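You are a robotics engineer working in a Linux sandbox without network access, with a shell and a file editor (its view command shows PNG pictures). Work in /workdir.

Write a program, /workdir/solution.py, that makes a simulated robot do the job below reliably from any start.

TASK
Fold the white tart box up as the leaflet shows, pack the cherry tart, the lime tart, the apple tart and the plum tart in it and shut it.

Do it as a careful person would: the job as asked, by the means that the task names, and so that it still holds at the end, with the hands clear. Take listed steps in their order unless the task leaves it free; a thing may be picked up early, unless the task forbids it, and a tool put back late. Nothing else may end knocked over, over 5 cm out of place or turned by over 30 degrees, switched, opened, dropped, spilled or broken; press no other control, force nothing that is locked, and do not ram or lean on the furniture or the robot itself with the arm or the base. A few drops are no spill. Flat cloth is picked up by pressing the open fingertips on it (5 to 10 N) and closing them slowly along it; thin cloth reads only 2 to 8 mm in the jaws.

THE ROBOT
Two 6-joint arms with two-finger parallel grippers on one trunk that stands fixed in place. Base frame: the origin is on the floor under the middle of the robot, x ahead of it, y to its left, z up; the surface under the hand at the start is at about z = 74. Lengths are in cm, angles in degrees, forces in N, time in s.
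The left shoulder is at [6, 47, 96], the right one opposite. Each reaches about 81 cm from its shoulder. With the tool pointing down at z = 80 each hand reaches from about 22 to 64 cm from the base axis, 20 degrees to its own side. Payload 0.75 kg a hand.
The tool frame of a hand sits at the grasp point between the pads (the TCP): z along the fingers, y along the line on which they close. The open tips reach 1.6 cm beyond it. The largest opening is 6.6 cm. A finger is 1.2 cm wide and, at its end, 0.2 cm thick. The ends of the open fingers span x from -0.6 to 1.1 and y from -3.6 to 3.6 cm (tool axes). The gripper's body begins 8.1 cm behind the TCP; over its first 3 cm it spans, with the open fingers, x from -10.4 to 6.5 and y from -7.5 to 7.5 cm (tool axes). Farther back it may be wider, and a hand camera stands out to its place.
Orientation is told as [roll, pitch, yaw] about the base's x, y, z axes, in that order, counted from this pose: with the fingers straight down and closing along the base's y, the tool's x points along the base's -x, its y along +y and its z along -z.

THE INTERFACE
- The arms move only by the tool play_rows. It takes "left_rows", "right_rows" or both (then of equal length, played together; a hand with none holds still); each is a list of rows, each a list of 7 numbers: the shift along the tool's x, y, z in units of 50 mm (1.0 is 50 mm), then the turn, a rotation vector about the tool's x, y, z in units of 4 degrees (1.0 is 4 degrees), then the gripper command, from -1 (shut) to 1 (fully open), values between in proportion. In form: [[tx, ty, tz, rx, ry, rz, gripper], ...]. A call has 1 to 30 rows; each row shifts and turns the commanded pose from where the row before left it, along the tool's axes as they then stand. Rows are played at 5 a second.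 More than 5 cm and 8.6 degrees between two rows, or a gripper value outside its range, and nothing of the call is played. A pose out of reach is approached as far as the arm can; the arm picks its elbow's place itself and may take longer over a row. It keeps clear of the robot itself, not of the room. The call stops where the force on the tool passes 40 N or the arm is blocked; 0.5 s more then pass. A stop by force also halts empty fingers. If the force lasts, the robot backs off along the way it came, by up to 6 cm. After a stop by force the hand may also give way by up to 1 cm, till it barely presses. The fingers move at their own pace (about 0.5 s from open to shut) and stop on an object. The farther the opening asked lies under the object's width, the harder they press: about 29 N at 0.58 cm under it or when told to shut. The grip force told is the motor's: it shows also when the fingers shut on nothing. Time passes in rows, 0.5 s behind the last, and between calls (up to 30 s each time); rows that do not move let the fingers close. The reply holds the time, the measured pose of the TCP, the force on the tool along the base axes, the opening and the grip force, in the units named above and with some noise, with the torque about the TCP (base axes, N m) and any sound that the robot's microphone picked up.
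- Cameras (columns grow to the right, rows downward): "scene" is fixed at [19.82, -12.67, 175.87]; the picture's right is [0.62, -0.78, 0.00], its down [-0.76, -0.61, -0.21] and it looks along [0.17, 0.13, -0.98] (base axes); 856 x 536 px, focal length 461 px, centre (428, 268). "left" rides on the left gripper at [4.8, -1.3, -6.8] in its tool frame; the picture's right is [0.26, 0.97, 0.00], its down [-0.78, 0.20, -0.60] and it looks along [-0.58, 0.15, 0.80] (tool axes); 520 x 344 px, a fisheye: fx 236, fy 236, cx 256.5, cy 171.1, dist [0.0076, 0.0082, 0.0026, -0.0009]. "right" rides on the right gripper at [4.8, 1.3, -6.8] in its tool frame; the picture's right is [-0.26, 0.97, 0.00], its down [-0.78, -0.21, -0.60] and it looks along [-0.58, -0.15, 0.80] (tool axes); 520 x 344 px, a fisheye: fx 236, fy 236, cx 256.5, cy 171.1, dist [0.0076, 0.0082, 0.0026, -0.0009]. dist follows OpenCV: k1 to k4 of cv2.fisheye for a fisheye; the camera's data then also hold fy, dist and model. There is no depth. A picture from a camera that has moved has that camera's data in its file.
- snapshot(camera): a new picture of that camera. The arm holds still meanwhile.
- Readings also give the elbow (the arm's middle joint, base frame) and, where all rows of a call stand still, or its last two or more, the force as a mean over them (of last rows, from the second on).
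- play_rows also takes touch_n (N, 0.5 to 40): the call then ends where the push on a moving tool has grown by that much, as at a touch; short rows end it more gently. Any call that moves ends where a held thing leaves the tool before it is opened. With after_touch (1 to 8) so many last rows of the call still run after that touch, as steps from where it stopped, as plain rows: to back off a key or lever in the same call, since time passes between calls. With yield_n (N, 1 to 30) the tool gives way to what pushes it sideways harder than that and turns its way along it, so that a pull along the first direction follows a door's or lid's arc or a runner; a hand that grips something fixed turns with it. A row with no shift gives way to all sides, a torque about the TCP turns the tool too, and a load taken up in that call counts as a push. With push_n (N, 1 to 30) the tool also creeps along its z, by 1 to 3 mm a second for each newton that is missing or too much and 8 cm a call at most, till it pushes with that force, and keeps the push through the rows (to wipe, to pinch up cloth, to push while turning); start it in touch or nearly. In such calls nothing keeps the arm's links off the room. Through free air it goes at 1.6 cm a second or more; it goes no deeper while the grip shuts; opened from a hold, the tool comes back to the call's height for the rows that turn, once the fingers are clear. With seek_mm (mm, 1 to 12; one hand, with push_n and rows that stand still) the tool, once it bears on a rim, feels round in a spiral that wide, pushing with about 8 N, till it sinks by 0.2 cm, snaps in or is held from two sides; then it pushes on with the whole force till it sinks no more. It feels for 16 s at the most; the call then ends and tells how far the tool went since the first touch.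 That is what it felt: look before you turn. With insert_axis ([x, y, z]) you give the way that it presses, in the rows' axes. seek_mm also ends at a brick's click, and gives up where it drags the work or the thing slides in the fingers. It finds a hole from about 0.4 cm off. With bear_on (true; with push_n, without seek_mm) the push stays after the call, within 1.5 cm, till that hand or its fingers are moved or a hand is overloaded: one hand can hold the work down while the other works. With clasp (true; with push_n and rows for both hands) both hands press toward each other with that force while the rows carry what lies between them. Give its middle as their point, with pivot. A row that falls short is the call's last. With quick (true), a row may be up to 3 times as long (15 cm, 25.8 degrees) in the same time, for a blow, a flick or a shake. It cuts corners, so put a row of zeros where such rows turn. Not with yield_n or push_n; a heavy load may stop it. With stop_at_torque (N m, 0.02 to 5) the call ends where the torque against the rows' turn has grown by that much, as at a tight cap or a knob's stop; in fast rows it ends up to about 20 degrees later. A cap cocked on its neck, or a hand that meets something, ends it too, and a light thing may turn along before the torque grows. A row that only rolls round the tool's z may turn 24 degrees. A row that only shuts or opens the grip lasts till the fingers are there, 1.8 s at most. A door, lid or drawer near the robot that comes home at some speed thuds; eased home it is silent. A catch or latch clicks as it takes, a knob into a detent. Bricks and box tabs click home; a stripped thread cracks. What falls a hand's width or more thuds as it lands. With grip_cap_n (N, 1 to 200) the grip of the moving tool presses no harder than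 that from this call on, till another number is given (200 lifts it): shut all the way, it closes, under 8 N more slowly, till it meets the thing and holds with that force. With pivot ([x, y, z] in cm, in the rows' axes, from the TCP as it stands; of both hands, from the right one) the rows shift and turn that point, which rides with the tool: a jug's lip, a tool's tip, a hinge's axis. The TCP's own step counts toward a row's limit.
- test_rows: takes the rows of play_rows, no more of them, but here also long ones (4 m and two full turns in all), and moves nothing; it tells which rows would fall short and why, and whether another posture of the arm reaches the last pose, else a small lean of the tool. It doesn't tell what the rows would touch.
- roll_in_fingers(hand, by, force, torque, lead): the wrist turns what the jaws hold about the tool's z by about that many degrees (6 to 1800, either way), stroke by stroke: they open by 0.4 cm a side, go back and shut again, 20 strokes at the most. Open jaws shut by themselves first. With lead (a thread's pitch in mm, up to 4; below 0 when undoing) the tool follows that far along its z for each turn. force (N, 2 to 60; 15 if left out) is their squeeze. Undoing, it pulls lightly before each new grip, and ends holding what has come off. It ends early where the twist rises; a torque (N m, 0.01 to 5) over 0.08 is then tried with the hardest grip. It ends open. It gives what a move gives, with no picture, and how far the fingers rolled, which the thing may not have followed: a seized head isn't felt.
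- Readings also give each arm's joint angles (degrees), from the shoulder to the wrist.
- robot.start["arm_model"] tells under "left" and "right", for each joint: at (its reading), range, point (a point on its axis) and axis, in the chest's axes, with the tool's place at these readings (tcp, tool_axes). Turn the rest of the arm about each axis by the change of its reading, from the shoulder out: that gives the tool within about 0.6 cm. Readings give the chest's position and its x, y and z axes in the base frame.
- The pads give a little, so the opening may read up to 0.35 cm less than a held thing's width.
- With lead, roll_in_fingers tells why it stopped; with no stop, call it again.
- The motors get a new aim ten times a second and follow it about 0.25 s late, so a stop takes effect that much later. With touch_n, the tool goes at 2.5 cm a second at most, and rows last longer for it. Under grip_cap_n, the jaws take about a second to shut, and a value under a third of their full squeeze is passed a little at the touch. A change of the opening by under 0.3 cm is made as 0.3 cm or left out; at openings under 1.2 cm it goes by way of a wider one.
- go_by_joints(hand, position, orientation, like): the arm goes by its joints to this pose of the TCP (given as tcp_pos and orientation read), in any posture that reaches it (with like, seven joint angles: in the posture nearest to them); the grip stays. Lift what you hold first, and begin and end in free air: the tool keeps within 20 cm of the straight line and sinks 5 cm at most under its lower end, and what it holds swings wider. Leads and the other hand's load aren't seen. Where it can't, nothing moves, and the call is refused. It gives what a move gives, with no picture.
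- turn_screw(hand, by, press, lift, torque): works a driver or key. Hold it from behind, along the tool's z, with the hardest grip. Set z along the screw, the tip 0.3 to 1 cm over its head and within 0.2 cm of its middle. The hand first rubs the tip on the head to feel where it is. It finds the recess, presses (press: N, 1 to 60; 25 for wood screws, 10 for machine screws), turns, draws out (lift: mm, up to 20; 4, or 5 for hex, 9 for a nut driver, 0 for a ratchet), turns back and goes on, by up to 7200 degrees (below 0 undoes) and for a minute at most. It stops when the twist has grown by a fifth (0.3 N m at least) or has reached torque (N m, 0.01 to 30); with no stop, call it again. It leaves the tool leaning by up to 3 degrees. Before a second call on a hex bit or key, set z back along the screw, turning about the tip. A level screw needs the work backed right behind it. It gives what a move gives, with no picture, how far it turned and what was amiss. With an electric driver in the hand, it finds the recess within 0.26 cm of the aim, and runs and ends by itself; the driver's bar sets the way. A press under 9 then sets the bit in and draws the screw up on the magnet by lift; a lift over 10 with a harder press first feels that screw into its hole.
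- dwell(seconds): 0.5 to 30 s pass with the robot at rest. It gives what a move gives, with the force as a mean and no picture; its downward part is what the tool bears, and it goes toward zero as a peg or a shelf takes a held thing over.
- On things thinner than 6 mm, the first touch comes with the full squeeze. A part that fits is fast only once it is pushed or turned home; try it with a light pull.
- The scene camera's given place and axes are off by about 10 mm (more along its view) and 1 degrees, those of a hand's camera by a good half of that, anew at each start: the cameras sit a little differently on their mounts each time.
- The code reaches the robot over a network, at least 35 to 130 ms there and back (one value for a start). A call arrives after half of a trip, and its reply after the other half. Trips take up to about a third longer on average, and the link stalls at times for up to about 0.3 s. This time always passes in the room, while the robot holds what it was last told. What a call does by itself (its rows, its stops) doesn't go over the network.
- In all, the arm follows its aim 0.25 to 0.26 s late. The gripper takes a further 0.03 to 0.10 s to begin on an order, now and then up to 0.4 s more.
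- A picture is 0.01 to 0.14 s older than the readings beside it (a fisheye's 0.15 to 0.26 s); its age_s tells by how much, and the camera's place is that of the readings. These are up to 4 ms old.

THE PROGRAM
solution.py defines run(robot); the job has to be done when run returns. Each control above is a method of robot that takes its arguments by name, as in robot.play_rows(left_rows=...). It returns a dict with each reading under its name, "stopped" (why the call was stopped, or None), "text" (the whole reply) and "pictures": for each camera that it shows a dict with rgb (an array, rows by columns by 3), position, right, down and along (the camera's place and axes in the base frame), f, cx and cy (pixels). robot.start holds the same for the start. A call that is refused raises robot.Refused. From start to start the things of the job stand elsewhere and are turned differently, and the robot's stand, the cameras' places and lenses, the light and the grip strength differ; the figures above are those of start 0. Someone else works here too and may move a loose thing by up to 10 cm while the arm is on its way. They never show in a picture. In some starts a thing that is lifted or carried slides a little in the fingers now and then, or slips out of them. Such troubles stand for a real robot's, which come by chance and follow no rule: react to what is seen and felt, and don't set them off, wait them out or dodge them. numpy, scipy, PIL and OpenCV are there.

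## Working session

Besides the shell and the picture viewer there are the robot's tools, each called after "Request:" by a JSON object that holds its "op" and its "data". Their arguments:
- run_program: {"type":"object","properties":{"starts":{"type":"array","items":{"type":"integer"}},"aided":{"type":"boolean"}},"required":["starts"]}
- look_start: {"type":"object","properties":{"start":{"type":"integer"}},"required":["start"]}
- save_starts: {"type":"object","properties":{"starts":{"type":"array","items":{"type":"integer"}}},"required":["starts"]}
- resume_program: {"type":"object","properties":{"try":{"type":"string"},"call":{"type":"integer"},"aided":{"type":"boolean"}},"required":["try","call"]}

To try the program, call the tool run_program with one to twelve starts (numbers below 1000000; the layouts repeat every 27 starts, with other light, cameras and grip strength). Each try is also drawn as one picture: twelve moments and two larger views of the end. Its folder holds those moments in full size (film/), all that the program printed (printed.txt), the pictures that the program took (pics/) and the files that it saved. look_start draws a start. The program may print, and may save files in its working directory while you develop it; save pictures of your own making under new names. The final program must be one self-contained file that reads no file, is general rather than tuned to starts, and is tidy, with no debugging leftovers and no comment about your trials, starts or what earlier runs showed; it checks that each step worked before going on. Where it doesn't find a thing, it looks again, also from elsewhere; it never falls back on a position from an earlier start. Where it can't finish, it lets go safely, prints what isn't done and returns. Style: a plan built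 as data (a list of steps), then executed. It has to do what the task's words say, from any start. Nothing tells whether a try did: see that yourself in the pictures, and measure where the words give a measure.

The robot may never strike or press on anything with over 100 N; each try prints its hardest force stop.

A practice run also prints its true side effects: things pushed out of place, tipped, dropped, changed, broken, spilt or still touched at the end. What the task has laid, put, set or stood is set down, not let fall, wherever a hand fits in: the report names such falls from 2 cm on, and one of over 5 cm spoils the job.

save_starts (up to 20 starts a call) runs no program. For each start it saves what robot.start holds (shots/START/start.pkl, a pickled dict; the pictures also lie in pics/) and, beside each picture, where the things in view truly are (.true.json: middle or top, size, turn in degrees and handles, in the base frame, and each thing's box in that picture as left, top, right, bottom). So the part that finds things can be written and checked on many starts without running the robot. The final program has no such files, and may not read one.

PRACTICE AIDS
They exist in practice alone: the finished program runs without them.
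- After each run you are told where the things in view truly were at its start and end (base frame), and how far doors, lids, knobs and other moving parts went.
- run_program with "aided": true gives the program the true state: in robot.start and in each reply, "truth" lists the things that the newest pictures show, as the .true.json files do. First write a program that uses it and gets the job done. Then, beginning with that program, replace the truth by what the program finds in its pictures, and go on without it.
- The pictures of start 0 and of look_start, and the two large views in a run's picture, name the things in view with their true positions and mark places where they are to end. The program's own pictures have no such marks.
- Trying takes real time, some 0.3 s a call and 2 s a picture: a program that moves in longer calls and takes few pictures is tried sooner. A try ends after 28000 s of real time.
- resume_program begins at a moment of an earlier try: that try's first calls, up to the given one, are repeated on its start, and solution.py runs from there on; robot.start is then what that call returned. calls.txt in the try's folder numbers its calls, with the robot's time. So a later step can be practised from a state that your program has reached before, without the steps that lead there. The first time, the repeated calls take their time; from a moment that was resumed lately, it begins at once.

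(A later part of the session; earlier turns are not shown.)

Request:
{"op": "run_program", "data": {"starts": [1,2,4,6,8,12,14,17], "aided": true}}

```text
start 1: the program ran to its end; ended at 949 s after 636 calls; force stops 0; side effects: none; picture: runs/062_start1/film.png
truly, at the start (base frame, cm): white tart box middle [46.0, -3.2, 74.1], turned 167.0 degrees; cherry tart middle [38.0, 24.3, 74.9], turned -160.0 degrees; lime tart middle [34.4, -39.6, 74.9], turned -102.0 degrees; apple tart middle [49.5, 24.5, 74.9], turned -151.0 degrees; plum tart middle [70.4, -31.1, 74.9], turned 100.0 degrees; white tart box right front ear middle [37.9, 9.6, 74.1], turned to -0.0 degrees (shut 90.0, open 0.0); white tart box right side middle [35.5, -0.9, 74.1], turned to -0.0 degrees (shut 90.0, open 0.0); white tart box front wall middle [48.3, 7.3, 74.1], turned to -0.0 degrees (shut 90.0, open 0.0); white tart box wall top middle [48.9, 10.1, 74.1], turned to -0.0 degrees (shut 90.0, open 0.0); white tart box inner wall middle [49.6, 12.9, 74.1], turned to -0.0 degrees (shut 90.0, open 0.0); white tart box right back ear middle [33.2, -11.3, 74.1], turned to 0.0 degrees (shut 90.0, open 0.0); white tart box right lid wing middle [31.9, -21.8, 74.1], turned to 0.0 degrees (shut 90.0, open 0.0); white tart box lid middle [41.4, -23.6, 74.1], turned to 0.0 degrees (shut 90.0, open 0.0); white tart box back wall middle [43.6, -13.7, 74.1], turned to -0.0 degrees (shut 90.0, open 0.0); white tart box left front ear middle [58.8, 5.0, 74.1], turned to -0.0 degrees (shut 90.0, open 0.0); white tart box lid flap middle [39.3, -33.1, 74.1], turned to 0.0 degrees (shut 90.0, open 0.0)
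truly, at the end (base frame, cm): white tart box inside top [39.5, 3.1, 74.3], turned -176.0 degrees; white tart box wall top middle [38.9, 11.1, 79.3], turned to 89.2 degrees (shut 90.0, open 0.0); white tart box front wall middle [38.9, 11.5, 76.7], turned to 89.4 degrees (shut 90.0, open 0.0); white tart box inner wall middle [39.0, 10.8, 76.7], turned to 90.0 degrees (shut 90.0, open 0.0); white tart box lid flap middle [39.0, 10.4, 76.5], turned to 86.3 degrees (shut 90.0, open 0.0); white tart box lid middle [39.5, 2.7, 78.9], turned to 93.7 degrees (shut 90.0, open 0.0); white tart box right side middle [31.3, 2.8, 76.7], turned to 89.6 degrees (shut 90.0, open 0.0); white tart box right lid wing middle [31.8, 2.4, 76.9], turned to 88.8 degrees (shut 90.0, open 0.0); white tart box left side middle [47.6, 3.8, 76.7], turned to 89.6 degrees (shut 90.0, open 0.0); white tart box back wall middle [40.0, -4.9, 76.7], turned to 88.8 degrees (shut 90.0, open 0.0); hand wheel middle [40.3, 44.8, 75.7], turned -90.0 degrees; drain bung middle [51.8, 42.0, 77.1], turned -90.0 degrees; spindle holder middle [54.8, 42.0, 75.2], turned -90.0 degrees; press spindle middle [57.8, 42.0, 78.3], turned -90.0 degrees; tart box leaflet middle [73.8, 10.6, 87.3], turned -87.0 degrees; pressing plate middle [54.8, 53.0, 79.5], turned -90.0 degrees
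truly, parts that move: white tart box right front ear turns from 90 (shut) to 0 (open) degrees: -0 at the start, -14.7 to 172 on the way, 89.6 at the end; white tart box right side turns from 90 (shut) to 0 (open) degrees: -0 at the start, -0 to 141.7 on the way, 89.6 at the end; white tart box front wall turns from 90 (shut) to 0 (open) degrees: -0 at the start, -0.2 to 91 on the way, 89.4 at the end; white tart box wall top turns from 90 (shut) to 0 (open) degrees: -0 at the start, -0 to 90.2 on the way, 89.2 at the end; white tart box inner wall turns from 90 (shut) to 0 (open) degrees: -0 at the start, -0 to 121.4 on the way, 90 at the end; white tart box right back ear turns from 90 (shut) to 0 (open) degrees: 0 at the start, -14.7 to 172 on the way, 89.5 at the end; white tart box right lid wing turns from 90 (shut) to 0 (open) degrees: 0 at the start, 0 to 159.3 on the way, 88.8 at the end; white tart box lid turns from 90 (shut) to 0 (open) degrees: 0 at the start, -0.3 to 93.7 on the way, 93.7 at the end

start 2: the program ran to its end; ended at 1096 s after 715 calls; force stops 1, the hardest at 40 N; side effects: none; picture: runs/062_start2/film.png
truly, at the start (base frame, cm): white tart box middle [48.3, 7.0, 74.1], turned 149.0 degrees; cherry tart middle [48.7, 32.5, 74.9], turned 16.0 degrees; white tart box inside top [48.2, 6.9, 74.3], turned 149.0 degrees; lime tart middle [35.6, -31.1, 74.9], turned 121.0 degrees; apple tart middle [61.1, 36.8, 74.9], turned 121.0 degrees; plum tart middle [62.8, -27.5, 74.9], turned -142.0 degrees; white tart box right side middle [39.1, 12.5, 74.1], turned to -0.0 degrees (shut 90.0, open 0.0); white tart box right front ear middle [44.6, 21.7, 74.1], turned to -0.0 degrees (shut 90.0, open 0.0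); white tart box right back ear middle [33.6, 3.3, 74.1], turned to 0.0 degrees (shut 90.0, open 0.0); white tart box front wall middle [53.8, 16.2, 74.1], turned to -0.0 degrees (shut 90.0, open 0.0); white tart box wall top middle [55.3, 18.7, 74.1], turned to -0.0 degrees (shut 90.0, open 0.0); white tart box right lid wing middle [29.1, -6.3, 74.1], turned to 0.0 degrees (shut 90.0, open 0.0); white tart box inner wall middle [56.7, 21.1, 74.1], turned to -0.0 degrees (shut 90.0, open 0.0); white tart box lid middle [37.6, -11.0, 74.1], turned to 0.0 degrees (shut 90.0, open 0.0); white tart box back wall middle [42.8, -2.2, 74.1], turned to -0.0 degrees (shut 90.0, open 0.0); white tart box lid flap middle [32.6, -19.3, 74.1], turned to 0.0 degrees (shut 90.0, open 0.0)
truly, at the end (base frame, cm): white tart box inside top [39.7, 2.6, 74.3], turned -179.0 degrees; white tart box wall top middle [39.6, 10.6, 79.3], turned to 84.4 degrees (shut 90.0, open 0.0); white tart box front wall middle [39.6, 10.9, 76.7], turned to 89.5 degrees (shut 90.0, open 0.0); white tart box inner wall middle [39.6, 10.2, 76.8], turned to 94.7 degrees (shut 90.0, open 0.0); white tart box lid flap middle [39.6, 9.8, 76.6], turned to 85.7 degrees (shut 90.0, open 0.0); white tart box lid middle [39.7, 2.1, 79.0], turned to 94.1 degrees (shut 90.0, open 0.0); white tart box right side middle [31.5, 2.6, 76.7], turned to 89.6 degrees (shut 90.0, open 0.0); white tart box right lid wing middle [32.0, 2.2, 77.0], turned to 88.7 degrees (shut 90.0, open 0.0); white tart box left side middle [47.9, 2.9, 76.7], turned to 89.6 degrees (shut 90.0, open 0.0); white tart box back wall middle [39.8, -5.5, 76.7], turned to 87.9 degrees (shut 90.0, open 0.0); drain bung middle [51.8, 47.0, 77.1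], turned -90.0 degrees; hand wheel middle [40.3, 49.8, 75.7], turned -90.0 degrees; spindle holder middle [54.8, 47.0, 75.2], turned -90.0 degrees; press spindle middle [57.8, 47.0, 78.3], turned -90.0 degrees; basket handle middle [60.0, -41.8, 80.6], turned 0.0 degrees; tart box leaflet middle [76.5, 5.6, 87.3], turned -93.0 degrees
truly, parts that move: white tart box right side turns from 90 (shut) to 0 (open) degrees: -0 at the start, -0 to 142.7 on the way, 89.6 at the end; white tart box right front ear turns from 90 (shut) to 0 (open) degrees: -0 at the start, -17.7 to 172 on the way, 89.6 at the end; white tart box right back ear turns from 90 (shut) to 0 (open) degrees: 0 at the start, -17.7 to 172 on the way, 91.8 at the end; white tart box front wall turns from 90 (shut) to 0 (open) degrees: -0 at the start, -0.2 to 90.6 on the way, 89.5 at the end; white tart box wall top turns from 90 (shut) to 0 (open) degrees: -0 at the start, -0 to 84.5 on the way, 84.4 at the end; white tart box right lid wing turns from 90 (shut) to 0 (open) degrees: 0 at the start, 0 to 158 on the way, 88.7 at the end; white tart box inner wall turns from 90 (shut) to 0 (open) degrees: -0 at the start, -0 to 123.4 on the way, 94.7 at the end; white tart box lid turns from 90 (shut) to 0 (open) degrees: 0 at the start, -1.5 to 94.1 on the way, 94.1 at the end

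start 4: the program ran to its end; ended at 815 s after 551 calls; force stops 0; side effects: none; picture: runs/062_start4/film.png
truly, at the start (base frame, cm): white tart box middle [43.7, -1.0, 74.1], turned 159.0 degrees; cherry tart middle [36.4, 21.4, 74.9], turned 28.0 degrees; white tart box inside top [43.6, -1.2, 74.3], turned 159.0 degrees; lime tart middle [37.1, -41.4, 74.9], turned -41.0 degrees; apple tart middle [61.9, 27.5, 74.9], turned 132.0 degrees; plum tart middle [54.0, -35.3, 74.9], turned 133.0 degrees; white tart box lid middle [36.3, -20.6, 74.1], turned to 0.0 degrees (shut 90.0, open 0.0); white tart box left lid wing middle [45.2, -24.3, 74.1], turned to 0.0 degrees (shut 90.0, open 0.0); white tart box lid flap middle [32.8, -29.7, 74.1], turned to 0.0 degrees (shut 90.0, open 0.0); white tart box back wall middle [39.9, -11.0, 74.1], turned to -0.0 degrees (shut 90.0, open 0.0); white tart box right lid wing middle [27.1, -17.5, 74.1], turned to 0.0 degrees (shut 90.0, open 0.0); white tart box left back ear middle [49.9, -14.8, 74.1], turned to 0.0 degrees (shut 90.0, open 0.0); white tart box right back ear middle [29.9, -7.2, 74.1], turned to 0.0 degrees (shut 90.0, open 0.0); white tart box left side middle [53.7, -4.8, 74.1], turned to -0.0 degrees (shut 90.0, open 0.0); white tart box right side middle [33.7, 2.8, 74.1], turned to -0.0 degrees (shut 90.0, open 0.0); white tart box right front ear middle [37.5, 12.8, 74.1], turned to -0.0 degrees (shut 90.0, open 0.0)
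truly, at the end (base frame, cm): white tart box wall top middle [41.1, 10.4, 79.3], turned to 80.2 degrees (shut 90.0, open 0.0); white tart box front wall middle [41.1, 10.7, 76.7], turned to 89.5 degrees (shut 90.0, open 0.0); white tart box inner wall middle [41.1, 10.0, 76.8], turned to 98.9 degrees (shut 90.0, open 0.0); white tart box lid middle [41.2, 2.0, 78.9], turned to 92.4 degrees (shut 90.0, open 0.0); white tart box right lid wing middle [33.5, 2.2, 76.9], turned to 89.5 degrees (shut 90.0, open 0.0); white tart box right side middle [33.0, 2.5, 76.7], turned to 89.5 degrees (shut 90.0, open 0.0); white tart box left side middle [49.3, 2.6, 76.7], turned to 89.5 degrees (shut 90.0, open 0.0); press spindle middle [52.8, 37.0, 78.3], turned -90.0 degrees; spindle holder middle [49.8, 37.0, 75.2], turned -90.0 degrees; hand wheel middle [35.3, 39.8, 75.7], turned -90.0 degrees; white tart box back wall middle [41.2, -5.6, 76.7], turned to 90.0 degrees (shut 90.0, open 0.0); pressing plate middle [49.8, 48.0, 79.5], turned -90.0 degrees; thumb nut middle [39.3, 50.5, 74.7], turned -90.0 degrees; thumb nut middle [32.3, 50.5, 74.7], turned -90.0 degrees; basket handle middle [55.0, -51.8, 80.6], turned 0.0 degrees; basket handle middle [55.0, -56.2, 80.6], turned 0.0 degrees
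truly, parts that move: white tart box lid turns from 90 (shut) to 0 (open) degrees: 0 at the start, -1 to 92.4 on the way, 92.4 at the end; white tart box left lid wing turns from 90 (shut) to 0 (open) degrees: 0 at the start, -0.8 to 156 on the way, 88 at the end; white tart box lid flap turns from 90 (shut) to 0 (open) degrees: 0 at the start, 0 to 117.4 on the way, 87.8 at the end; white tart box back wall turns from 90 (shut) to 0 (open) degrees: -0 at the start, -0.1 to 90.6 on the way, 90 at the end; white tart box right lid wing turns from 90 (shut) to 0 (open) degrees: 0 at the start, 0 to 160.3 on the way, 89.5 at the end; white tart box left back ear turns from 90 (shut) to 0 (open) degrees: 0 at the start, -25 to 172 on the way, 89.6 at the end; white tart box right back ear turns from 90 (shut) to 0 (open) degrees: 0 at the start, -29.8 to 172 on the way, 89.6 at the end; white tart box left side turns from 90 (shut) to 0 (open) degrees: -0 at the start, -0 to 147.4 on the way, 89.5 at the end

start 6: the program ran to its end; ended at 888 s after 572 calls; force stops 0; side effects: none; picture: runs/062_start6/film.png
truly, at the start (base frame, cm): white tart box middle [46.8, 1.8, 74.1], turned -162.0 degrees; cherry tart middle [46.7, 30.9, 74.9], turned 121.0 degrees; white tart box inside top [46.9, 1.6, 74.3], turned -162.0 degrees; lime tart middle [39.4, -31.4, 74.9], turned -43.0 degrees; apple tart middle [62.5, 28.4, 74.9], turned 14.0 degrees; plum tart middle [69.8, -25.7, 74.9], turned 5.0 degrees; white tart box right back ear middle [39.9, -11.7, 74.1], turned to 0.0 degrees (shut 90.0, open 0.0); white tart box inner wall middle [41.7, 17.4, 74.1], turned to -0.0 degrees (shut 90.0, open 0.0); white tart box wall top middle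 [42.6, 14.7, 74.1], turned to -0.0 degrees (shut 90.0, open 0.0); white tart box right lid wing middle [44.2, -21.4, 74.1], turned to 0.0 degrees (shut 90.0, open 0.0); white tart box front wall middle [43.5, 12.0, 74.1], turned to -0.0 degrees (shut 90.0, open 0.0); white tart box right front ear middle [33.3, 8.7, 74.1], turned to -0.0 degrees (shut 90.0, open 0.0); white tart box back wall middle [50.1, -8.4, 74.1], turned to -0.0 degrees (shut 90.0, open 0.0); white tart box right side middle [36.6, -1.5, 74.1], turned to -0.0 degrees (shut 90.0, open 0.0); white tart box lid middle [53.3, -18.1, 74.1], turned to 0.0 degrees (shut 90.0, open 0.0); white tart box left front ear middle [53.7, 15.3, 74.1], turned to -0.0 degrees (shut 90.0, open 0.0)
truly, at the end (base frame, cm): white tart box inside top [39.6, 2.5, 74.3], turned -180.0 degrees; white tart box wall top middle [39.5, 10.5, 79.3], turned to 83.5 degrees (shut 90.0, open 0.0); white tart box front wall middle [39.5, 10.8, 76.7], turned to 89.5 degrees (shut 90.0, open 0.0); white tart box inner wall middle [39.5, 10.1, 76.8], turned to 95.6 degrees (shut 90.0, open 0.0); white tart box lid flap middle [39.6, 9.6, 76.6], turned to 85.4 degrees (shut 90.0, open 0.0); white tart box lid middle [39.6, 1.9, 79.0], turned to 94.3 degrees (shut 90.0, open 0.0); white tart box right side middle [31.4, 2.6, 76.7], turned to 89.6 degrees (shut 90.0, open 0.0); white tart box right lid wing middle [31.9, 2.1, 77.0], turned to 89.1 degrees (shut 90.0, open 0.0); white tart box left side middle [47.8, 2.7, 76.7], turned to 89.6 degrees (shut 90.0, open 0.0); white tart box back wall middle [39.7, -5.6, 76.7], turned to 87.6 degrees (shut 90.0, open 0.0); hand wheel middle [40.3, 44.8, 75.7], turned -90.0 degrees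; drain bung middle [51.8, 42.0, 77.1], turned -90.0 degrees; spindle holder middle [54.8, 42.0, 75.2], turned -90.0 degrees; press spindle middle [57.8, 42.0, 78.3], turned -90.0 degrees; thumb nut middle [37.3, 55.5, 74.7], turned -90.0 degrees; pressing plate middle [54.8, 53.0, 79.5], turned -90.0 degrees
truly, parts that move: white tart box right back ear turns from 90 (shut) to 0 (open) degrees: 0 at the start, -12.3 to 172 on the way, 89.7 at the end; white tart box inner wall turns from 90 (shut) to 0 (open) degrees: -0 at the start, -0 to 123.5 on the way, 95.6 at the end; white tart box wall top turns from 90 (shut) to 0 (open) degrees: -0 at the start, -0 to 84.2 on the way, 83.5 at the end; white tart box right lid wing turns from 90 (shut) to 0 (open) degrees: 0 at the start, 0 to 158.3 on the way, 89.1 at the end; white tart box front wall turns from 90 (shut) to 0 (open) degrees: -0 at the start, -0.6 to 90.6 on the way, 89.5 at the end; white tart box right front ear turns from 90 (shut) to 0 (open) degrees: -0 at the start, -12.3 to 172 on the way, 89.6 at the end; white tart box back wall turns from 90 (shut) to 0 (open) degrees: -0 at the start, -0.1 to 90.6 on the way, 87.6 at the end; white tart box right side turns from 90 (shut) to 0 (open) degrees: -0 at the start, -0 to 140.5 on the way, 89.6 at the end

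start 8: the program ran to its end; ended at 911 s after 612 calls; force stops 0; side effects: none; picture: runs/062_start8/film.png
truly, at the start (base frame, cm): white tart box middle [51.2, 0.2, 74.1], turned 175.0 degrees; cherry tart middle [36.0, 28.2, 74.9], turned 167.0 degrees; white tart box inside top [51.2, 0.1, 74.3], turned 175.0 degrees; lime tart middle [65.6, -33.4, 74.9], turned 61.0 degrees; apple tart middle [47.0, 25.3, 74.9], turned -4.0 degrees; plum tart middle [38.6, -37.9, 74.9], turned 130.0 degrees; white tart box right front ear middle [41.5, 11.9, 74.1], turned to -0.0 degrees (shut 90.0, open 0.0); white tart box right side middle [40.6, 1.1, 74.1], turned to -0.0 degrees (shut 90.0, open 0.0); white tart box wall top middle [52.4, 13.8, 74.1], turned to -0.0 degrees (shut 90.0, open 0.0); white tart box front wall middle [52.2, 10.9, 74.1], turned to -0.0 degrees (shut 90.0, open 0.0); white tart box inner wall middle [52.7, 16.6, 74.1], turned to -0.0 degrees (shut 90.0, open 0.0); white tart box right back ear middle [39.7, -9.5, 74.1], turned to 0.0 degrees (shut 90.0, open 0.0); white tart box right lid wing middle [39.8, -20.1, 74.1], turned to 0.0 degrees (shut 90.0, open 0.0); drain bung middle [46.8, 37.0, 77.1], turned -90.0 degrees; white tart box back wall middle [50.3, -10.5, 74.1], turned to -0.0 degrees (shut 90.0, open 0.0); white tart box lid middle [49.4, -20.6, 74.1], turned to 0.0 degrees (shut 90.0, open 0.0)
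truly, at the end (base frame, cm): white tart box inside top [40.8, 2.0, 74.3], turned 179.0 degrees; white tart box wall top middle [40.9, 10.0, 79.3], turned to 86.8 degrees (shut 90.0, open 0.0); white tart box front wall middle [40.9, 10.3, 76.7], turned to 89.4 degrees (shut 90.0, open 0.0); white tart box inner wall middle [40.9, 9.6, 76.8], turned to 92.4 degrees (shut 90.0, open 0.0); white tart box lid middle [40.8, 1.4, 79.0], turned to 94.4 degrees (shut 90.0, open 0.0); white tart box right side middle [32.6, 2.3, 76.7], turned to 89.6 degrees (shut 90.0, open 0.0); white tart box right lid wing middle [33.1, 1.8, 77.0], turned to 90.5 degrees (shut 90.0, open 0.0); white tart box left side middle [48.9, 2.0, 76.7], turned to 89.6 degrees (shut 90.0, open 0.0); press spindle middle [52.8, 37.0, 78.3], turned -90.0 degrees; hand wheel middle [35.3, 39.8, 75.7], turned -90.0 degrees; spindle holder middle [49.8, 37.0, 75.2], turned -90.0 degrees; white tart box back wall middle [40.6, -6.1, 76.7], turned to 87.7 degrees (shut 90.0, open 0.0); pressing plate middle [49.8, 48.0, 79.5], turned -90.0 degrees; thumb nut middle [32.3, 50.5, 74.7], turned -90.0 degrees; basket handle middle [55.0, -51.8, 80.6], turned 0.0 degrees; basket handle middle [55.0, -56.2, 80.6], turned 0.0 degrees
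truly, parts that move: white tart box right front ear turns from 90 (shut) to 0 (open) degrees: -0 at the start, -34.7 to 172 on the way, 89.6 at the end; white tart box right side turns from 90 (shut) to 0 (open) degrees: -0 at the start, -0 to 148.5 on the way, 89.6 at the end; white tart box wall top turns from 90 (shut) to 0 (open) degrees: -0 at the start, -0 to 87 on the way, 86.8 at the end; white tart box front wall turns from 90 (shut) to 0 (open) degrees: -0 at the start, -0.2 to 90.6 on the way, 89.4 at the end; white tart box inner wall turns from 90 (shut) to 0 (open) degrees: -0 at the start, -0 to 131.9 on the way, 92.4 at the end; white tart box right back ear turns from 90 (shut) to 0 (open) degrees: 0 at the start, -34.7 to 172 on the way, 89.6 at the end; white tart box right lid wing turns from 90 (shut) to 0 (open) degrees: 0 at the start, 0 to 160.9 on the way, 90.5 at the end; white tart box back wall turns from 90 (shut) to 0 (open) degrees: -0 at the start, -0.1 to 90.6 on the way, 87.7 at the end

start 12: the program ran to its end; ended at 877 s after 549 calls; force stops 0; side effects: none; picture: runs/062_start12/film.png
truly, at the start (base frame, cm): white tart box middle [44.6, 2.4, 74.1], turned 151.0 degrees; cherry tart middle [31.3, 29.3, 74.9], turned -138.0 degrees; white tart box inside top [44.5, 2.2, 74.3], turned 151.0 degrees; lime tart middle [45.2, -34.4, 74.9], turned 145.0 degrees; apple tart middle [68.1, 19.1, 74.9], turned -136.0 degrees; plum tart middle [54.6, -35.2, 74.9], turned -168.0 degrees; white tart box right side middle [35.2, 7.5, 74.1], turned to -0.0 degrees (shut 90.0, open 0.0); white tart box right front ear middle [40.3, 16.9, 74.1], turned to -0.0 degrees (shut 90.0, open 0.0); white tart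 box right back ear middle [30.1, -1.9, 74.1], turned to 0.0 degrees (shut 90.0, open 0.0); white tart box lid middle [34.6, -16.0, 74.1], turned to 0.0 degrees (shut 90.0, open 0.0); white tart box front wall middle [49.7, 11.8, 74.1], turned to -0.0 degrees (shut 90.0, open 0.0); white tart box lid flap middle [29.9, -24.6, 74.1], turned to 0.0 degrees (shut 90.0, open 0.0); white tart box left lid wing middle [42.9, -20.9, 74.1], turned to 0.0 degrees (shut 90.0, open 0.0); white tart box wall top middle [51.1, 14.3, 74.1], turned to -0.0 degrees (shut 90.0, open 0.0); white tart box inner wall middle [52.5, 16.8, 74.1], turned to -0.0 degrees (shut 90.0, open 0.0); white tart box right lid wing middle [25.9, -11.7, 74.1], turned to 0.0 degrees (shut 90.0, open 0.0)
truly, at the end (base frame, cm): white tart box inside top [39.5, 2.2, 74.3], turned -180.0 degrees; white tart box wall top middle [39.5, 10.2, 79.3], turned to 81.0 degrees (shut 90.0, open 0.0); white tart box front wall middle [39.5, 10.6, 76.7], turned to 89.5 degrees (shut 90.0, open 0.0); white tart box inner wall middle [39.5, 9.9, 76.8], turned to 98.1 degrees (shut 90.0, open 0.0); white tart box lid flap middle [39.5, 9.4, 76.5], turned to 86.2 degrees (shut 90.0, open 0.0); white tart box lid middle [39.5, 1.8, 78.9], turned to 93.8 degrees (shut 90.0, open 0.0); white tart box right side middle [31.4, 2.3, 76.7], turned to 89.6 degrees (shut 90.0, open 0.0); white tart box right lid wing middle [31.8, 1.9, 76.9], turned to 89.3 degrees (shut 90.0, open 0.0); drain bung middle [46.8, 37.0, 77.1], turned -90.0 degrees; white tart box left side middle [47.7, 2.5, 76.7], turned to 89.6 degrees (shut 90.0, open 0.0); hand wheel middle [35.3, 39.8, 75.7], turned -90.0 degrees; press spindle middle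 [52.8, 37.0, 78.3], turned -90.0 degrees; spindle holder middle [49.8, 37.0, 75.2], turned -90.0 degrees; white tart box back wall middle [39.6, -5.8, 76.7], turned to 88.7 degrees (shut 90.0, open 0.0); pressing plate middle [49.8, 48.0, 79.5], turned -90.0 degrees; thumb nut middle [39.3, 50.5, 74.7], turned -90.0 degrees
truly, parts that move: white tart box right side turns from 90 (shut) to 0 (open) degrees: -0 at the start, -0 to 145.4 on the way, 89.6 at the end; white tart box right front ear turns from 90 (shut) to 0 (open) degrees: -0 at the start, -28 to 172 on the way, 89.6 at the end; white tart box right back ear turns from 90 (shut) to 0 (open) degrees: 0 at the start, -28.4 to 172 on the way, 89.5 at the end; white tart box lid turns from 90 (shut) to 0 (open) degrees: 0 at the start, -0.3 to 93.8 on the way, 93.8 at the end; white tart box front wall turns from 90 (shut) to 0 (open) degrees: -0 at the start, -0.2 to 90.6 on the way, 89.5 at the end; white tart box lid flap turns from 90 (shut) to 0 (open) degrees: 0 at the start, 0 to 115 on the way, 86.2 at the end; white tart box left lid wing turns from 90 (shut) to 0 (open) degrees: 0 at the start, -0.7 to 158 on the way, 88.8 at the end; white tart box wall top turns from 90 (shut) to 0 (open) degrees: -0 at the start, -0 to 81 on the way, 81 at the end

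start 14: the program ran to its end; ended at 635 s after 457 calls; force stops 0; side effects: none; picture: runs/062_start14/film.png
truly, at the start (base frame, cm): white tart box middle [47.7, 9.1, 74.1], turned -176.0 degrees; cherry tart middle [39.0, 33.4, 74.9], turned -161.0 degrees; white tart box inside top [47.7, 8.9, 74.3], turned -176.0 degrees; lime tart middle [47.6, -30.4, 74.9], turned 126.0 degrees; apple tart middle [66.6, 24.1, 74.9], turned 91.0 degrees; plum tart middle [57.6, -34.2, 74.9], turned 1.0 degrees; white tart box right lid wing middle [39.4, -12.7, 74.1], turned to 0.0 degrees (shut 90.0, open 0.0); white tart box right back ear middle [37.7, -2.2, 74.1], turned to 0.0 degrees (shut 90.0, open 0.0); white tart box right front ear middle [36.3, 19.2, 74.1], turned to -0.0 degrees (shut 90.0, open 0.0); white tart box lid middle [49.0, -11.8, 74.1], turned to 0.0 degrees (shut 90.0, open 0.0); white tart box wall top middle [46.8, 22.7, 74.1], turned to -0.0 degrees (shut 90.0, open 0.0); white tart box back wall middle [48.3, -1.6, 74.1], turned to -0.0 degrees (shut 90.0, open 0.0); white tart box inner wall middle [46.6, 25.5, 74.1], turned to -0.0 degrees (shut 90.0, open 0.0); white tart box lid flap middle [49.6, -21.5, 74.1], turned to 0.0 degrees (shut 90.0, open 0.0); white tart box front wall middle [47.0, 19.8, 74.1], turned to -0.0 degrees (shut 90.0, open 0.0); white tart box right side middle [37.0, 8.4, 74.1], turned to -0.0 degrees (shut 90.0, open 0.0)
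truly, at the end (base frame, cm): white tart box middle [39.8, 2.0, 74.1], turned -179.0 degrees; cherry tart middle [36.6, 4.8, 75.2], turned 140.0 degrees; white tart box inside top [39.8, 1.8, 74.3], turned -179.0 degrees; lime tart middle [36.7, -1.2, 75.2], turned -160.0 degrees; apple tart middle [43.2, 5.2, 75.2], turned 137.0 degrees; plum tart middle [57.6, -34.2, 74.9], turned 1.0 degrees; white tart box wall top middle [39.7, 9.8, 79.3], turned to 79.0 degrees (shut 90.0, open 0.0); white tart box front wall middle [39.7, 10.1, 76.7], turned to 89.6 degrees (shut 90.0, open 0.0); white tart box inner wall middle [39.7, 9.4, 76.9], turned to 100.1 degrees (shut 90.0, open 0.0); white tart box right back ear middle [34.6, -5.8, 76.8], turned to 93.4 degrees (shut 90.0, open 0.0); white tart box right lid wing middle [30.4, -19.4, 74.2], turned to 0.4 degrees (shut 90.0, open 0.0); white tart box lid middle [40.1, -19.0, 74.1], turned to 0.0 degrees (shut 90.0, open 0.0); white tart box right side middle [31.6, 1.9, 76.7], turned to 88.5 degrees (shut 90.0, open 0.0); white tart box back wall middle [40.0, -8.8, 74.1], turned to -0.0 degrees (shut 90.0, open 0.0); white tart box left back ear middle [45.3, -5.7, 76.8], turned to 91.8 degrees (shut 90.0, open 0.0); white tart box lid flap middle [40.2, -28.7, 74.2], turned to 0.3 degrees (shut 90.0, open 0.0)
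truly, parts that move: white tart box right lid wing turns from 90 (shut) to 0 (open) degrees: 0 at the start, 0 to 0.5 on the way, 0.4 at the end; white tart box right back ear turns from 90 (shut) to 0 (open) degrees: 0 at the start, -29.1 to 172 on the way, 93.4 at the end; white tart box right front ear turns from 90 (shut) to 0 (open) degrees: -0 at the start, -29.1 to 172 on the way, 89.9 at the end; white tart box lid turns from 90 (shut) to 0 (open) degrees: 0 at the start, -0.3 to 0.1 on the way, 0 at the end; white tart box wall top turns from 90 (shut) to 0 (open) degrees: -0 at the start, -0 to 80.4 on the way, 79 at the end; white tart box back wall turns from 90 (shut) to 0 (open) degrees: -0 at the start, -1.1 to 0.3 on the way, -0 at the end; white tart box inner wall turns from 90 (shut) to 0 (open) degrees: -0 at the start, -0 to 125.9 on the way, 100.1 at the end; white tart box lid flap turns from 90 (shut) to 0 (open) degrees: 0 at the start, 0 to 0.4 on the way, 0.3 at the end
FAILED the apple tart is not where it was seen

start 17: the program ran to its end; ended at 928 s after 611 calls; force stops 0; side effects: none; picture: runs/062_start17/film.png
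truly, at the start (base frame, cm): white tart box middle [44.5, 0.0, 74.1], turned 155.0 degrees; cherry tart middle [48.8, 28.7, 74.9], turned -80.0 degrees; white tart box inside top [44.4, -0.1, 74.3], turned 155.0 degrees; lime tart middle [54.1, -28.2, 74.9], turned -105.0 degrees; apple tart middle [65.3, 17.1, 74.9], turned 54.0 degrees; plum tart middle [65.5, -23.4, 74.9], turned -49.0 degrees; white tart box right lid wing middle [26.9, -15.3, 74.1], turned to 0.0 degrees (shut 90.0, open 0.0); white tart box lid middle [35.8, -19.0, 74.1], turned to -0.0 degrees (shut 90.0, open 0.0); white tart box back wall middle [40.0, -9.7, 74.1], turned to -0.0 degrees (shut 90.0, open 0.0); white tart box right back ear middle [30.3, -5.3, 74.1], turned to 0.0 degrees (shut 90.0, open 0.0); white tart box lid flap middle [31.8, -27.9, 74.1], turned to 0.0 degrees (shut 90.0, open 0.0); white tart box right side middle [34.7, 4.5, 74.1], turned to -0.0 degrees (shut 90.0, open 0.0); white tart box left lid wing middle [44.5, -23.3, 74.1], turned to 0.0 degrees (shut 90.0, open 0.0); white tart box right front ear middle [39.2, 14.2, 74.1], turned to -0.0 degrees (shut 90.0, open 0.0); white tart box left back ear middle [49.8, -14.1, 74.1], turned to 0.0 degrees (shut 90.0, open 0.0); white tart box front wall middle [48.9, 9.8, 74.1], turned to -0.0 degrees (shut 90.0, open 0.0)
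truly, at the end (base frame, cm): white tart box inside top [40.2, 2.5, 74.3], turned -178.0 degrees; white tart box wall top middle [39.9, 10.5, 79.3], turned to 84.9 degrees (shut 90.0, open 0.0); white tart box front wall middle [39.9, 10.9, 76.7], turned to 89.5 degrees (shut 90.0, open 0.0); white tart box inner wall middle [39.9, 10.1, 76.8], turned to 94.3 degrees (shut 90.0, open 0.0); white tart box lid flap middle [39.9, 9.7, 76.6], turned to 86.1 degrees (shut 90.0, open 0.0); white tart box lid middle [40.2, 2.0, 79.0], turned to 93.7 degrees (shut 90.0, open 0.0); white tart box right side middle [32.0, 2.4, 76.7], turned to 89.6 degrees (shut 90.0, open 0.0); white tart box right lid wing middle [32.4, 2.0, 77.0], turned to 88.0 degrees (shut 90.0, open 0.0); white tart box left lid wing middle [47.9, 2.6, 77.0], turned to 90.5 degrees (shut 90.0, open 0.0); white tart box left side middle [48.4, 3.0, 76.7], turned to 89.6 degrees (shut 90.0, open 0.0); white tart box back wall middle [40.5, -5.6, 76.7], turned to 88.2 degrees (shut 90.0, open 0.0); hand wheel middle [40.3, 44.8, 75.7], turned -90.0 degrees; drain bung middle [51.8, 42.0, 77.1], turned -90.0 degrees; spindle holder middle [54.8, 42.0, 75.2], turned -90.0 degrees; press spindle middle [57.8, 42.0, 78.3], turned -90.0 degrees; thumb nut middle [44.3, 55.5, 74.7], turned -90.0 degrees
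truly, parts that move: white tart box right lid wing turns from 90 (shut) to 0 (open) degrees: 0 at the start, 0 to 160.5 on the way, 88 at the end; white tart box lid turns from 90 (shut) to 0 (open) degrees: -0 at the start, -0.3 to 93.7 on the way, 93.7 at the end; white tart box back wall turns from 90 (shut) to 0 (open) degrees: -0 at the start, -0.3 to 90.6 on the way, 88.2 at the end; white tart box right back ear turns from 90 (shut) to 0 (open) degrees: 0 at the start, -13.1 to 172 on the way, 92.5 at the end; white tart box lid flap turns from 90 (shut) to 0 (open) degrees: 0 at the start, 0 to 113.5 on the way, 86.1 at the end; white tart box right side turns from 90 (shut) to 0 (open) degrees: -0 at the start, -0 to 140.9 on the way, 89.6 at the end; white tart box left lid wing turns from 90 (shut) to 0 (open) degrees: 0 at the start, -1 to 159.8 on the way, 90.5 at the end; white tart box right front ear turns from 90 (shut) to 0 (open) degrees: -0 at the start, -13.2 to 172 on the way, 89.6 at the end
```

```bash
cd /workdir/src; python3 st.py 062 | grep -v -e review -e 'find_box' -e scout | cut -c1-200
```

```text
== 062_start1
2@26 make_room : cherry [39. 29.5] 1.2 set apple [50.25 29.5 ] 1.2 set
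3@55 side-: . . <0,32> . <0,32> 13 <-9,36> 23 <-18,40> 36 <-9,32> 66 <-18,32> 80 <-18,32> 83
4@144 inner: 0 0 <0,40> 14 <0,40> 26
5@175 side+: 0 0 <9,44> 2 <9,44> 20 <9,44> 32 0(see 32) 32 <9,44> ~ 70 <0,32> 81
6@250 fold_ears [1]: 0 0 0
7@275 fold_ears [-1]: 0 0
8@296 roll_front : 0 * click, click 0
10@336 pack cherry]: !RETRY the cherry tart is not under the hand 0 set
11@376 pack lime]: 0 set
12@393 pack apple]: 0 set
13@410 pack plum]: plum [ 63.25 -34.5 ] 1.2 set 0 set
15@449 flap: 0 <0,44> 27 <0,44> 53
16@477 wing+: 0 <0,44> 0 <0,44> 14 <0,44> 37 <0,44> 88
17@528 wing-: 0 0 <0,40> 24 <0,36> 41 <0,32> 80 <0,32> 91
19@585 shut_lid : 0 0 0 0
20@634 wait :
21@636 :
== 062_start12
2@26 make_room : lime [ 45.75 -37. ] 1.3 set
3@41 side-: . . . <0,44> 22 <0,44> 36 <0,40> 72 <-18,44> ~ 85
4@99 inner: 0 0 <0,40> 15 <0,40> 30
5@129 side+: 0 <9,44> 7 <9,44> 26 <9,44> 42 <0,44> 77 <0,32> 82
6@187 fold_ears [1]: 0 0 0
7@212 fold_ears [-1]: 0 0
8@233 roll_front : 0 * click, click 0
10@268 pack cherry]: !RETRY the cherry tart is not under the hand 0 set
11@299 pack lime]: 0 set
12@319 pack apple]: 0 set
13@339 pack plum]: 0 set
15@360 flap: 0 <0,44> 27 <0,44> 52
16@389 wing+: 0 <0,44> 4 <0,44> 32 <0,44> 89
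17@431 wing-: 0 0 <0,36> 20 <0,36> 34 <0,32> 73 <0,32> 87 <0,32> 94
19@498 shut_lid : 0 0 0 0
20@547 wait :
21@549 :
== 062_start14
2@26 make_room : lime [ 48.5 -36.5] 1.3 set
3@41 side-: . . <0,32> 12 <-9,36> 23 <-18,40> 36 <-9,32> 67 67 67 <-18,40> 83
4@114 inner: 0 0 <0,44> 16 <0,40> 27
5@146 side+: 0 0 <0,44> 6 <0,44> 24 <0,44> 37 0(see 37) 36 <0,44> 76 <0,32> 82
6@219 fold_ears [1]: 0 0 0
7@244 fold_ears [-1]: 0 0
8@265 roll_front : 0 * click, click 0
10@302 pack cherry]: 0 set
11@320 pack lime]: 0 set
12@339 pack apple]: 0 set !RETRY the apple tart is not where it was set down !RETRY the apple tart is not where it was seen !FAILED the apple tart is not where it was seen
== 062_start17
2@26 make_room : lime [ 58. -30.] 1.2 set
3@41 side-: . . <0,32> 14 <0,32> 22 <-9,36> 33 <-18,40> 70 <-18,32> 81
4@104 inner: 0 0 <0,40> ~ 12 <0,40> 22
5@137 side+: 0 0 <0,44> 2 <0,44> 20 <0,44> 32 0(see 32) 32 <0,44> 75 <0,32> 82
6@212 fold_ears [1]: 0 0 0
7@237 fold_ears [-1]: 0 0
8@258 roll_front : 0 * click, click 0
10@294 pack cherry]: 0 set
11@313 pack lime]: 0 set
12@332 pack apple]: 0 set
13@351 pack plum]: plum [ 60.5 -25.5] 1.2 set 0 set
15@390 flap: 0 <0,44> 32 <0,44> 55
16@418 wing+: 0 0 <0,44> 0 <0,44> 0 <0,44> 0 <0,44> 0 <0,44> 16 <0,44> 40 <0,44> 91
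17@507 wing-: 0 0 <0,36> 23 <0,32> 37 <0,32> 82 <0,32> 92
19@562 shut_lid : 0 0 0 0
20@609 wait :
21@611 :
== 062_start2
2@26 make_room : lime [ 55.75 -33.25] 0.7 set
3@42 side-: . . . <0,36> 8 <0,32> 18 <-18,44> 31 <-18,44> 72 <-18,36> 82
4@109 inner: 0 0 <0,44> 16 <0,40> 28
5@141 side+: 0 0 <0,44> 3 <0,44> 22 <0,44> 36 0(see 36) 36 <0,44> ~ 76 <0,32> 81
6@216 fold_ears [1]: 0 0 0
7@241 fold_ears [-1]: 0 0
8@262 roll_front : 0 * click, click 0
10@297 pack cherry]: 0 set
11@315 pack lime]: 0 set
12@335 pack apple]: 0 set
13@354 pack plum]: 0 set
15@377 flap: 0 <0,44> 11 <0,44> 36 <0,44> 52
16@416 wing+: 0 <0,44> 0 <0,44> 0 <0,44> 0 <0,44> !RETRY stopped in row 8 (right hand): the force on the tool p 0 <0,44> 0 <0,44> 0 <0,44> 0 <0,44> 0 <0,44> 0 <0,44> 0 <0,44> 0 <0,44> 0 <0,44> 1 <0,44
17@609 wing-: 0 0 <0,40> 23 <0,36> 35 <0,32> 76 <0,32> 89
19@666 shut_lid : 0 0 0 0
20@713 wait :
21@715 :
== 062_start4
2@26 make_room : cherry [35.75 29.25] 1.2 set
3@43 side-: . . <0,44> 22 <0,44> 36 <0,40> 76 <-18,44> ~ ~ 85
4@99 inner: 0 0 <0,40> 17 <0,40> 32
5@130 side+: 0 <9,44> 12 <9,44> 27 0(see 27) 27 <0,44> 47 <0,44> ~ 84
6@187 fold_ears [1]: 0 0 0
7@212 fold_ears [-1]: 0 0
8@233 roll_front : 0 * click, click 0
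10@268 pack cherry]: 0 set
11@284 pack lime]: 0 set
12@301 pack apple]: 0 set
13@320 pack plum]: plum [ 53.25 -34.75] 2.4 set 0 set
15@358 flap: 0 0 <0,44> 25 <0,44> 40 <0,44> 49
16@398 wing+: 0 <0,44> 2 <0,44> 2 <0,44> 30 <0,44> 88
17@451 wing-: 0 <0,40> 24 <0,36> 36 <0,32> 80 <0,32> 90
19@504 shut_lid : 0 0 0
20@549 wait :
21@551 :
== 062_start6
2@26 make_room : lime [ 39.75 -37. ] 1.2 set
3@39 side-: . . <0,32> 13 <-18,44> 29 <-9,36> 37 <-18,40> 74 <-18,32> 81
4@102 inner: 0 0 <0,40> ~ 14 <0,40> 25
5@134 side+: 0 0 <9,44> 2 <9,44> ~ 20 <0,44> 36 <0,44> 76 <0,32> 83
6@198 fold_ears [1]: 0 0 0
7@223 fold_ears [-1]: 0 0
8@244 roll_front : 0 * click, click 0
10@279 pack cherry]: 0 set
11@298 pack lime]: 0 set
12@317 pack apple]: !RETRY the apple tart is not under the hand 0 set
13@350 pack plum]: plum [ 61.5 -28.25] 1.2 set 0 set
15@388 flap: 0 <0,44> 27 <0,44> 51
16@416 wing+: 0 <0,44> 2 <0,44> 15 <0,44> 39 <0,44> 91
17@464 wing-: 0 0 <0,44> 27 <0,32> 36 <0,32> 76 <0,32> 89
19@523 shut_lid : 0 0 0 0
20@570 wait :
21@572 :
== 062_start8
2@26 make_room : apple [46.5 29. ] 1.2 set
3@42 side-: . . . <0,44> 22 <0,44> 37 <0,40> 73 <-18,44> 85
4@100 inner: 0 0 <0,44> 16 <0,40> 27
5@131 side+: 0 0 <0,44> 0 <0,44> 0 <0,44> 0 <9,44> 2 <0,44> 10 <0,44> 22 <0,44> 36 <0,44> ~ 76 <0,32> 82
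6@241 fold_ears [1]: 0 0 0
7@266 fold_ears [-1]: 0 0
8@287 roll_front : 0 * click, click 0
10@323 pack cherry]: 0 set
11@342 pack lime]: lime [ 63. -33.5] 1.2 set 0 set
12@378 pack apple]: 0 set
13@395 pack plum]: 0 set
15@417 flap: 0 0 <0,44> 25 <0,44> 55
16@448 wing+: 0 <0,44> 2 <0,44> 11 <0,44> 28 <0,44> 49 <0,44> 92
17@504 wing-: 0 0 <0,44> 28 <0,32> 42 <0,32> 85 <0,32> 92
19@561 shut_lid : 0 0 0 0
20@610 wait :
21@612 :
```

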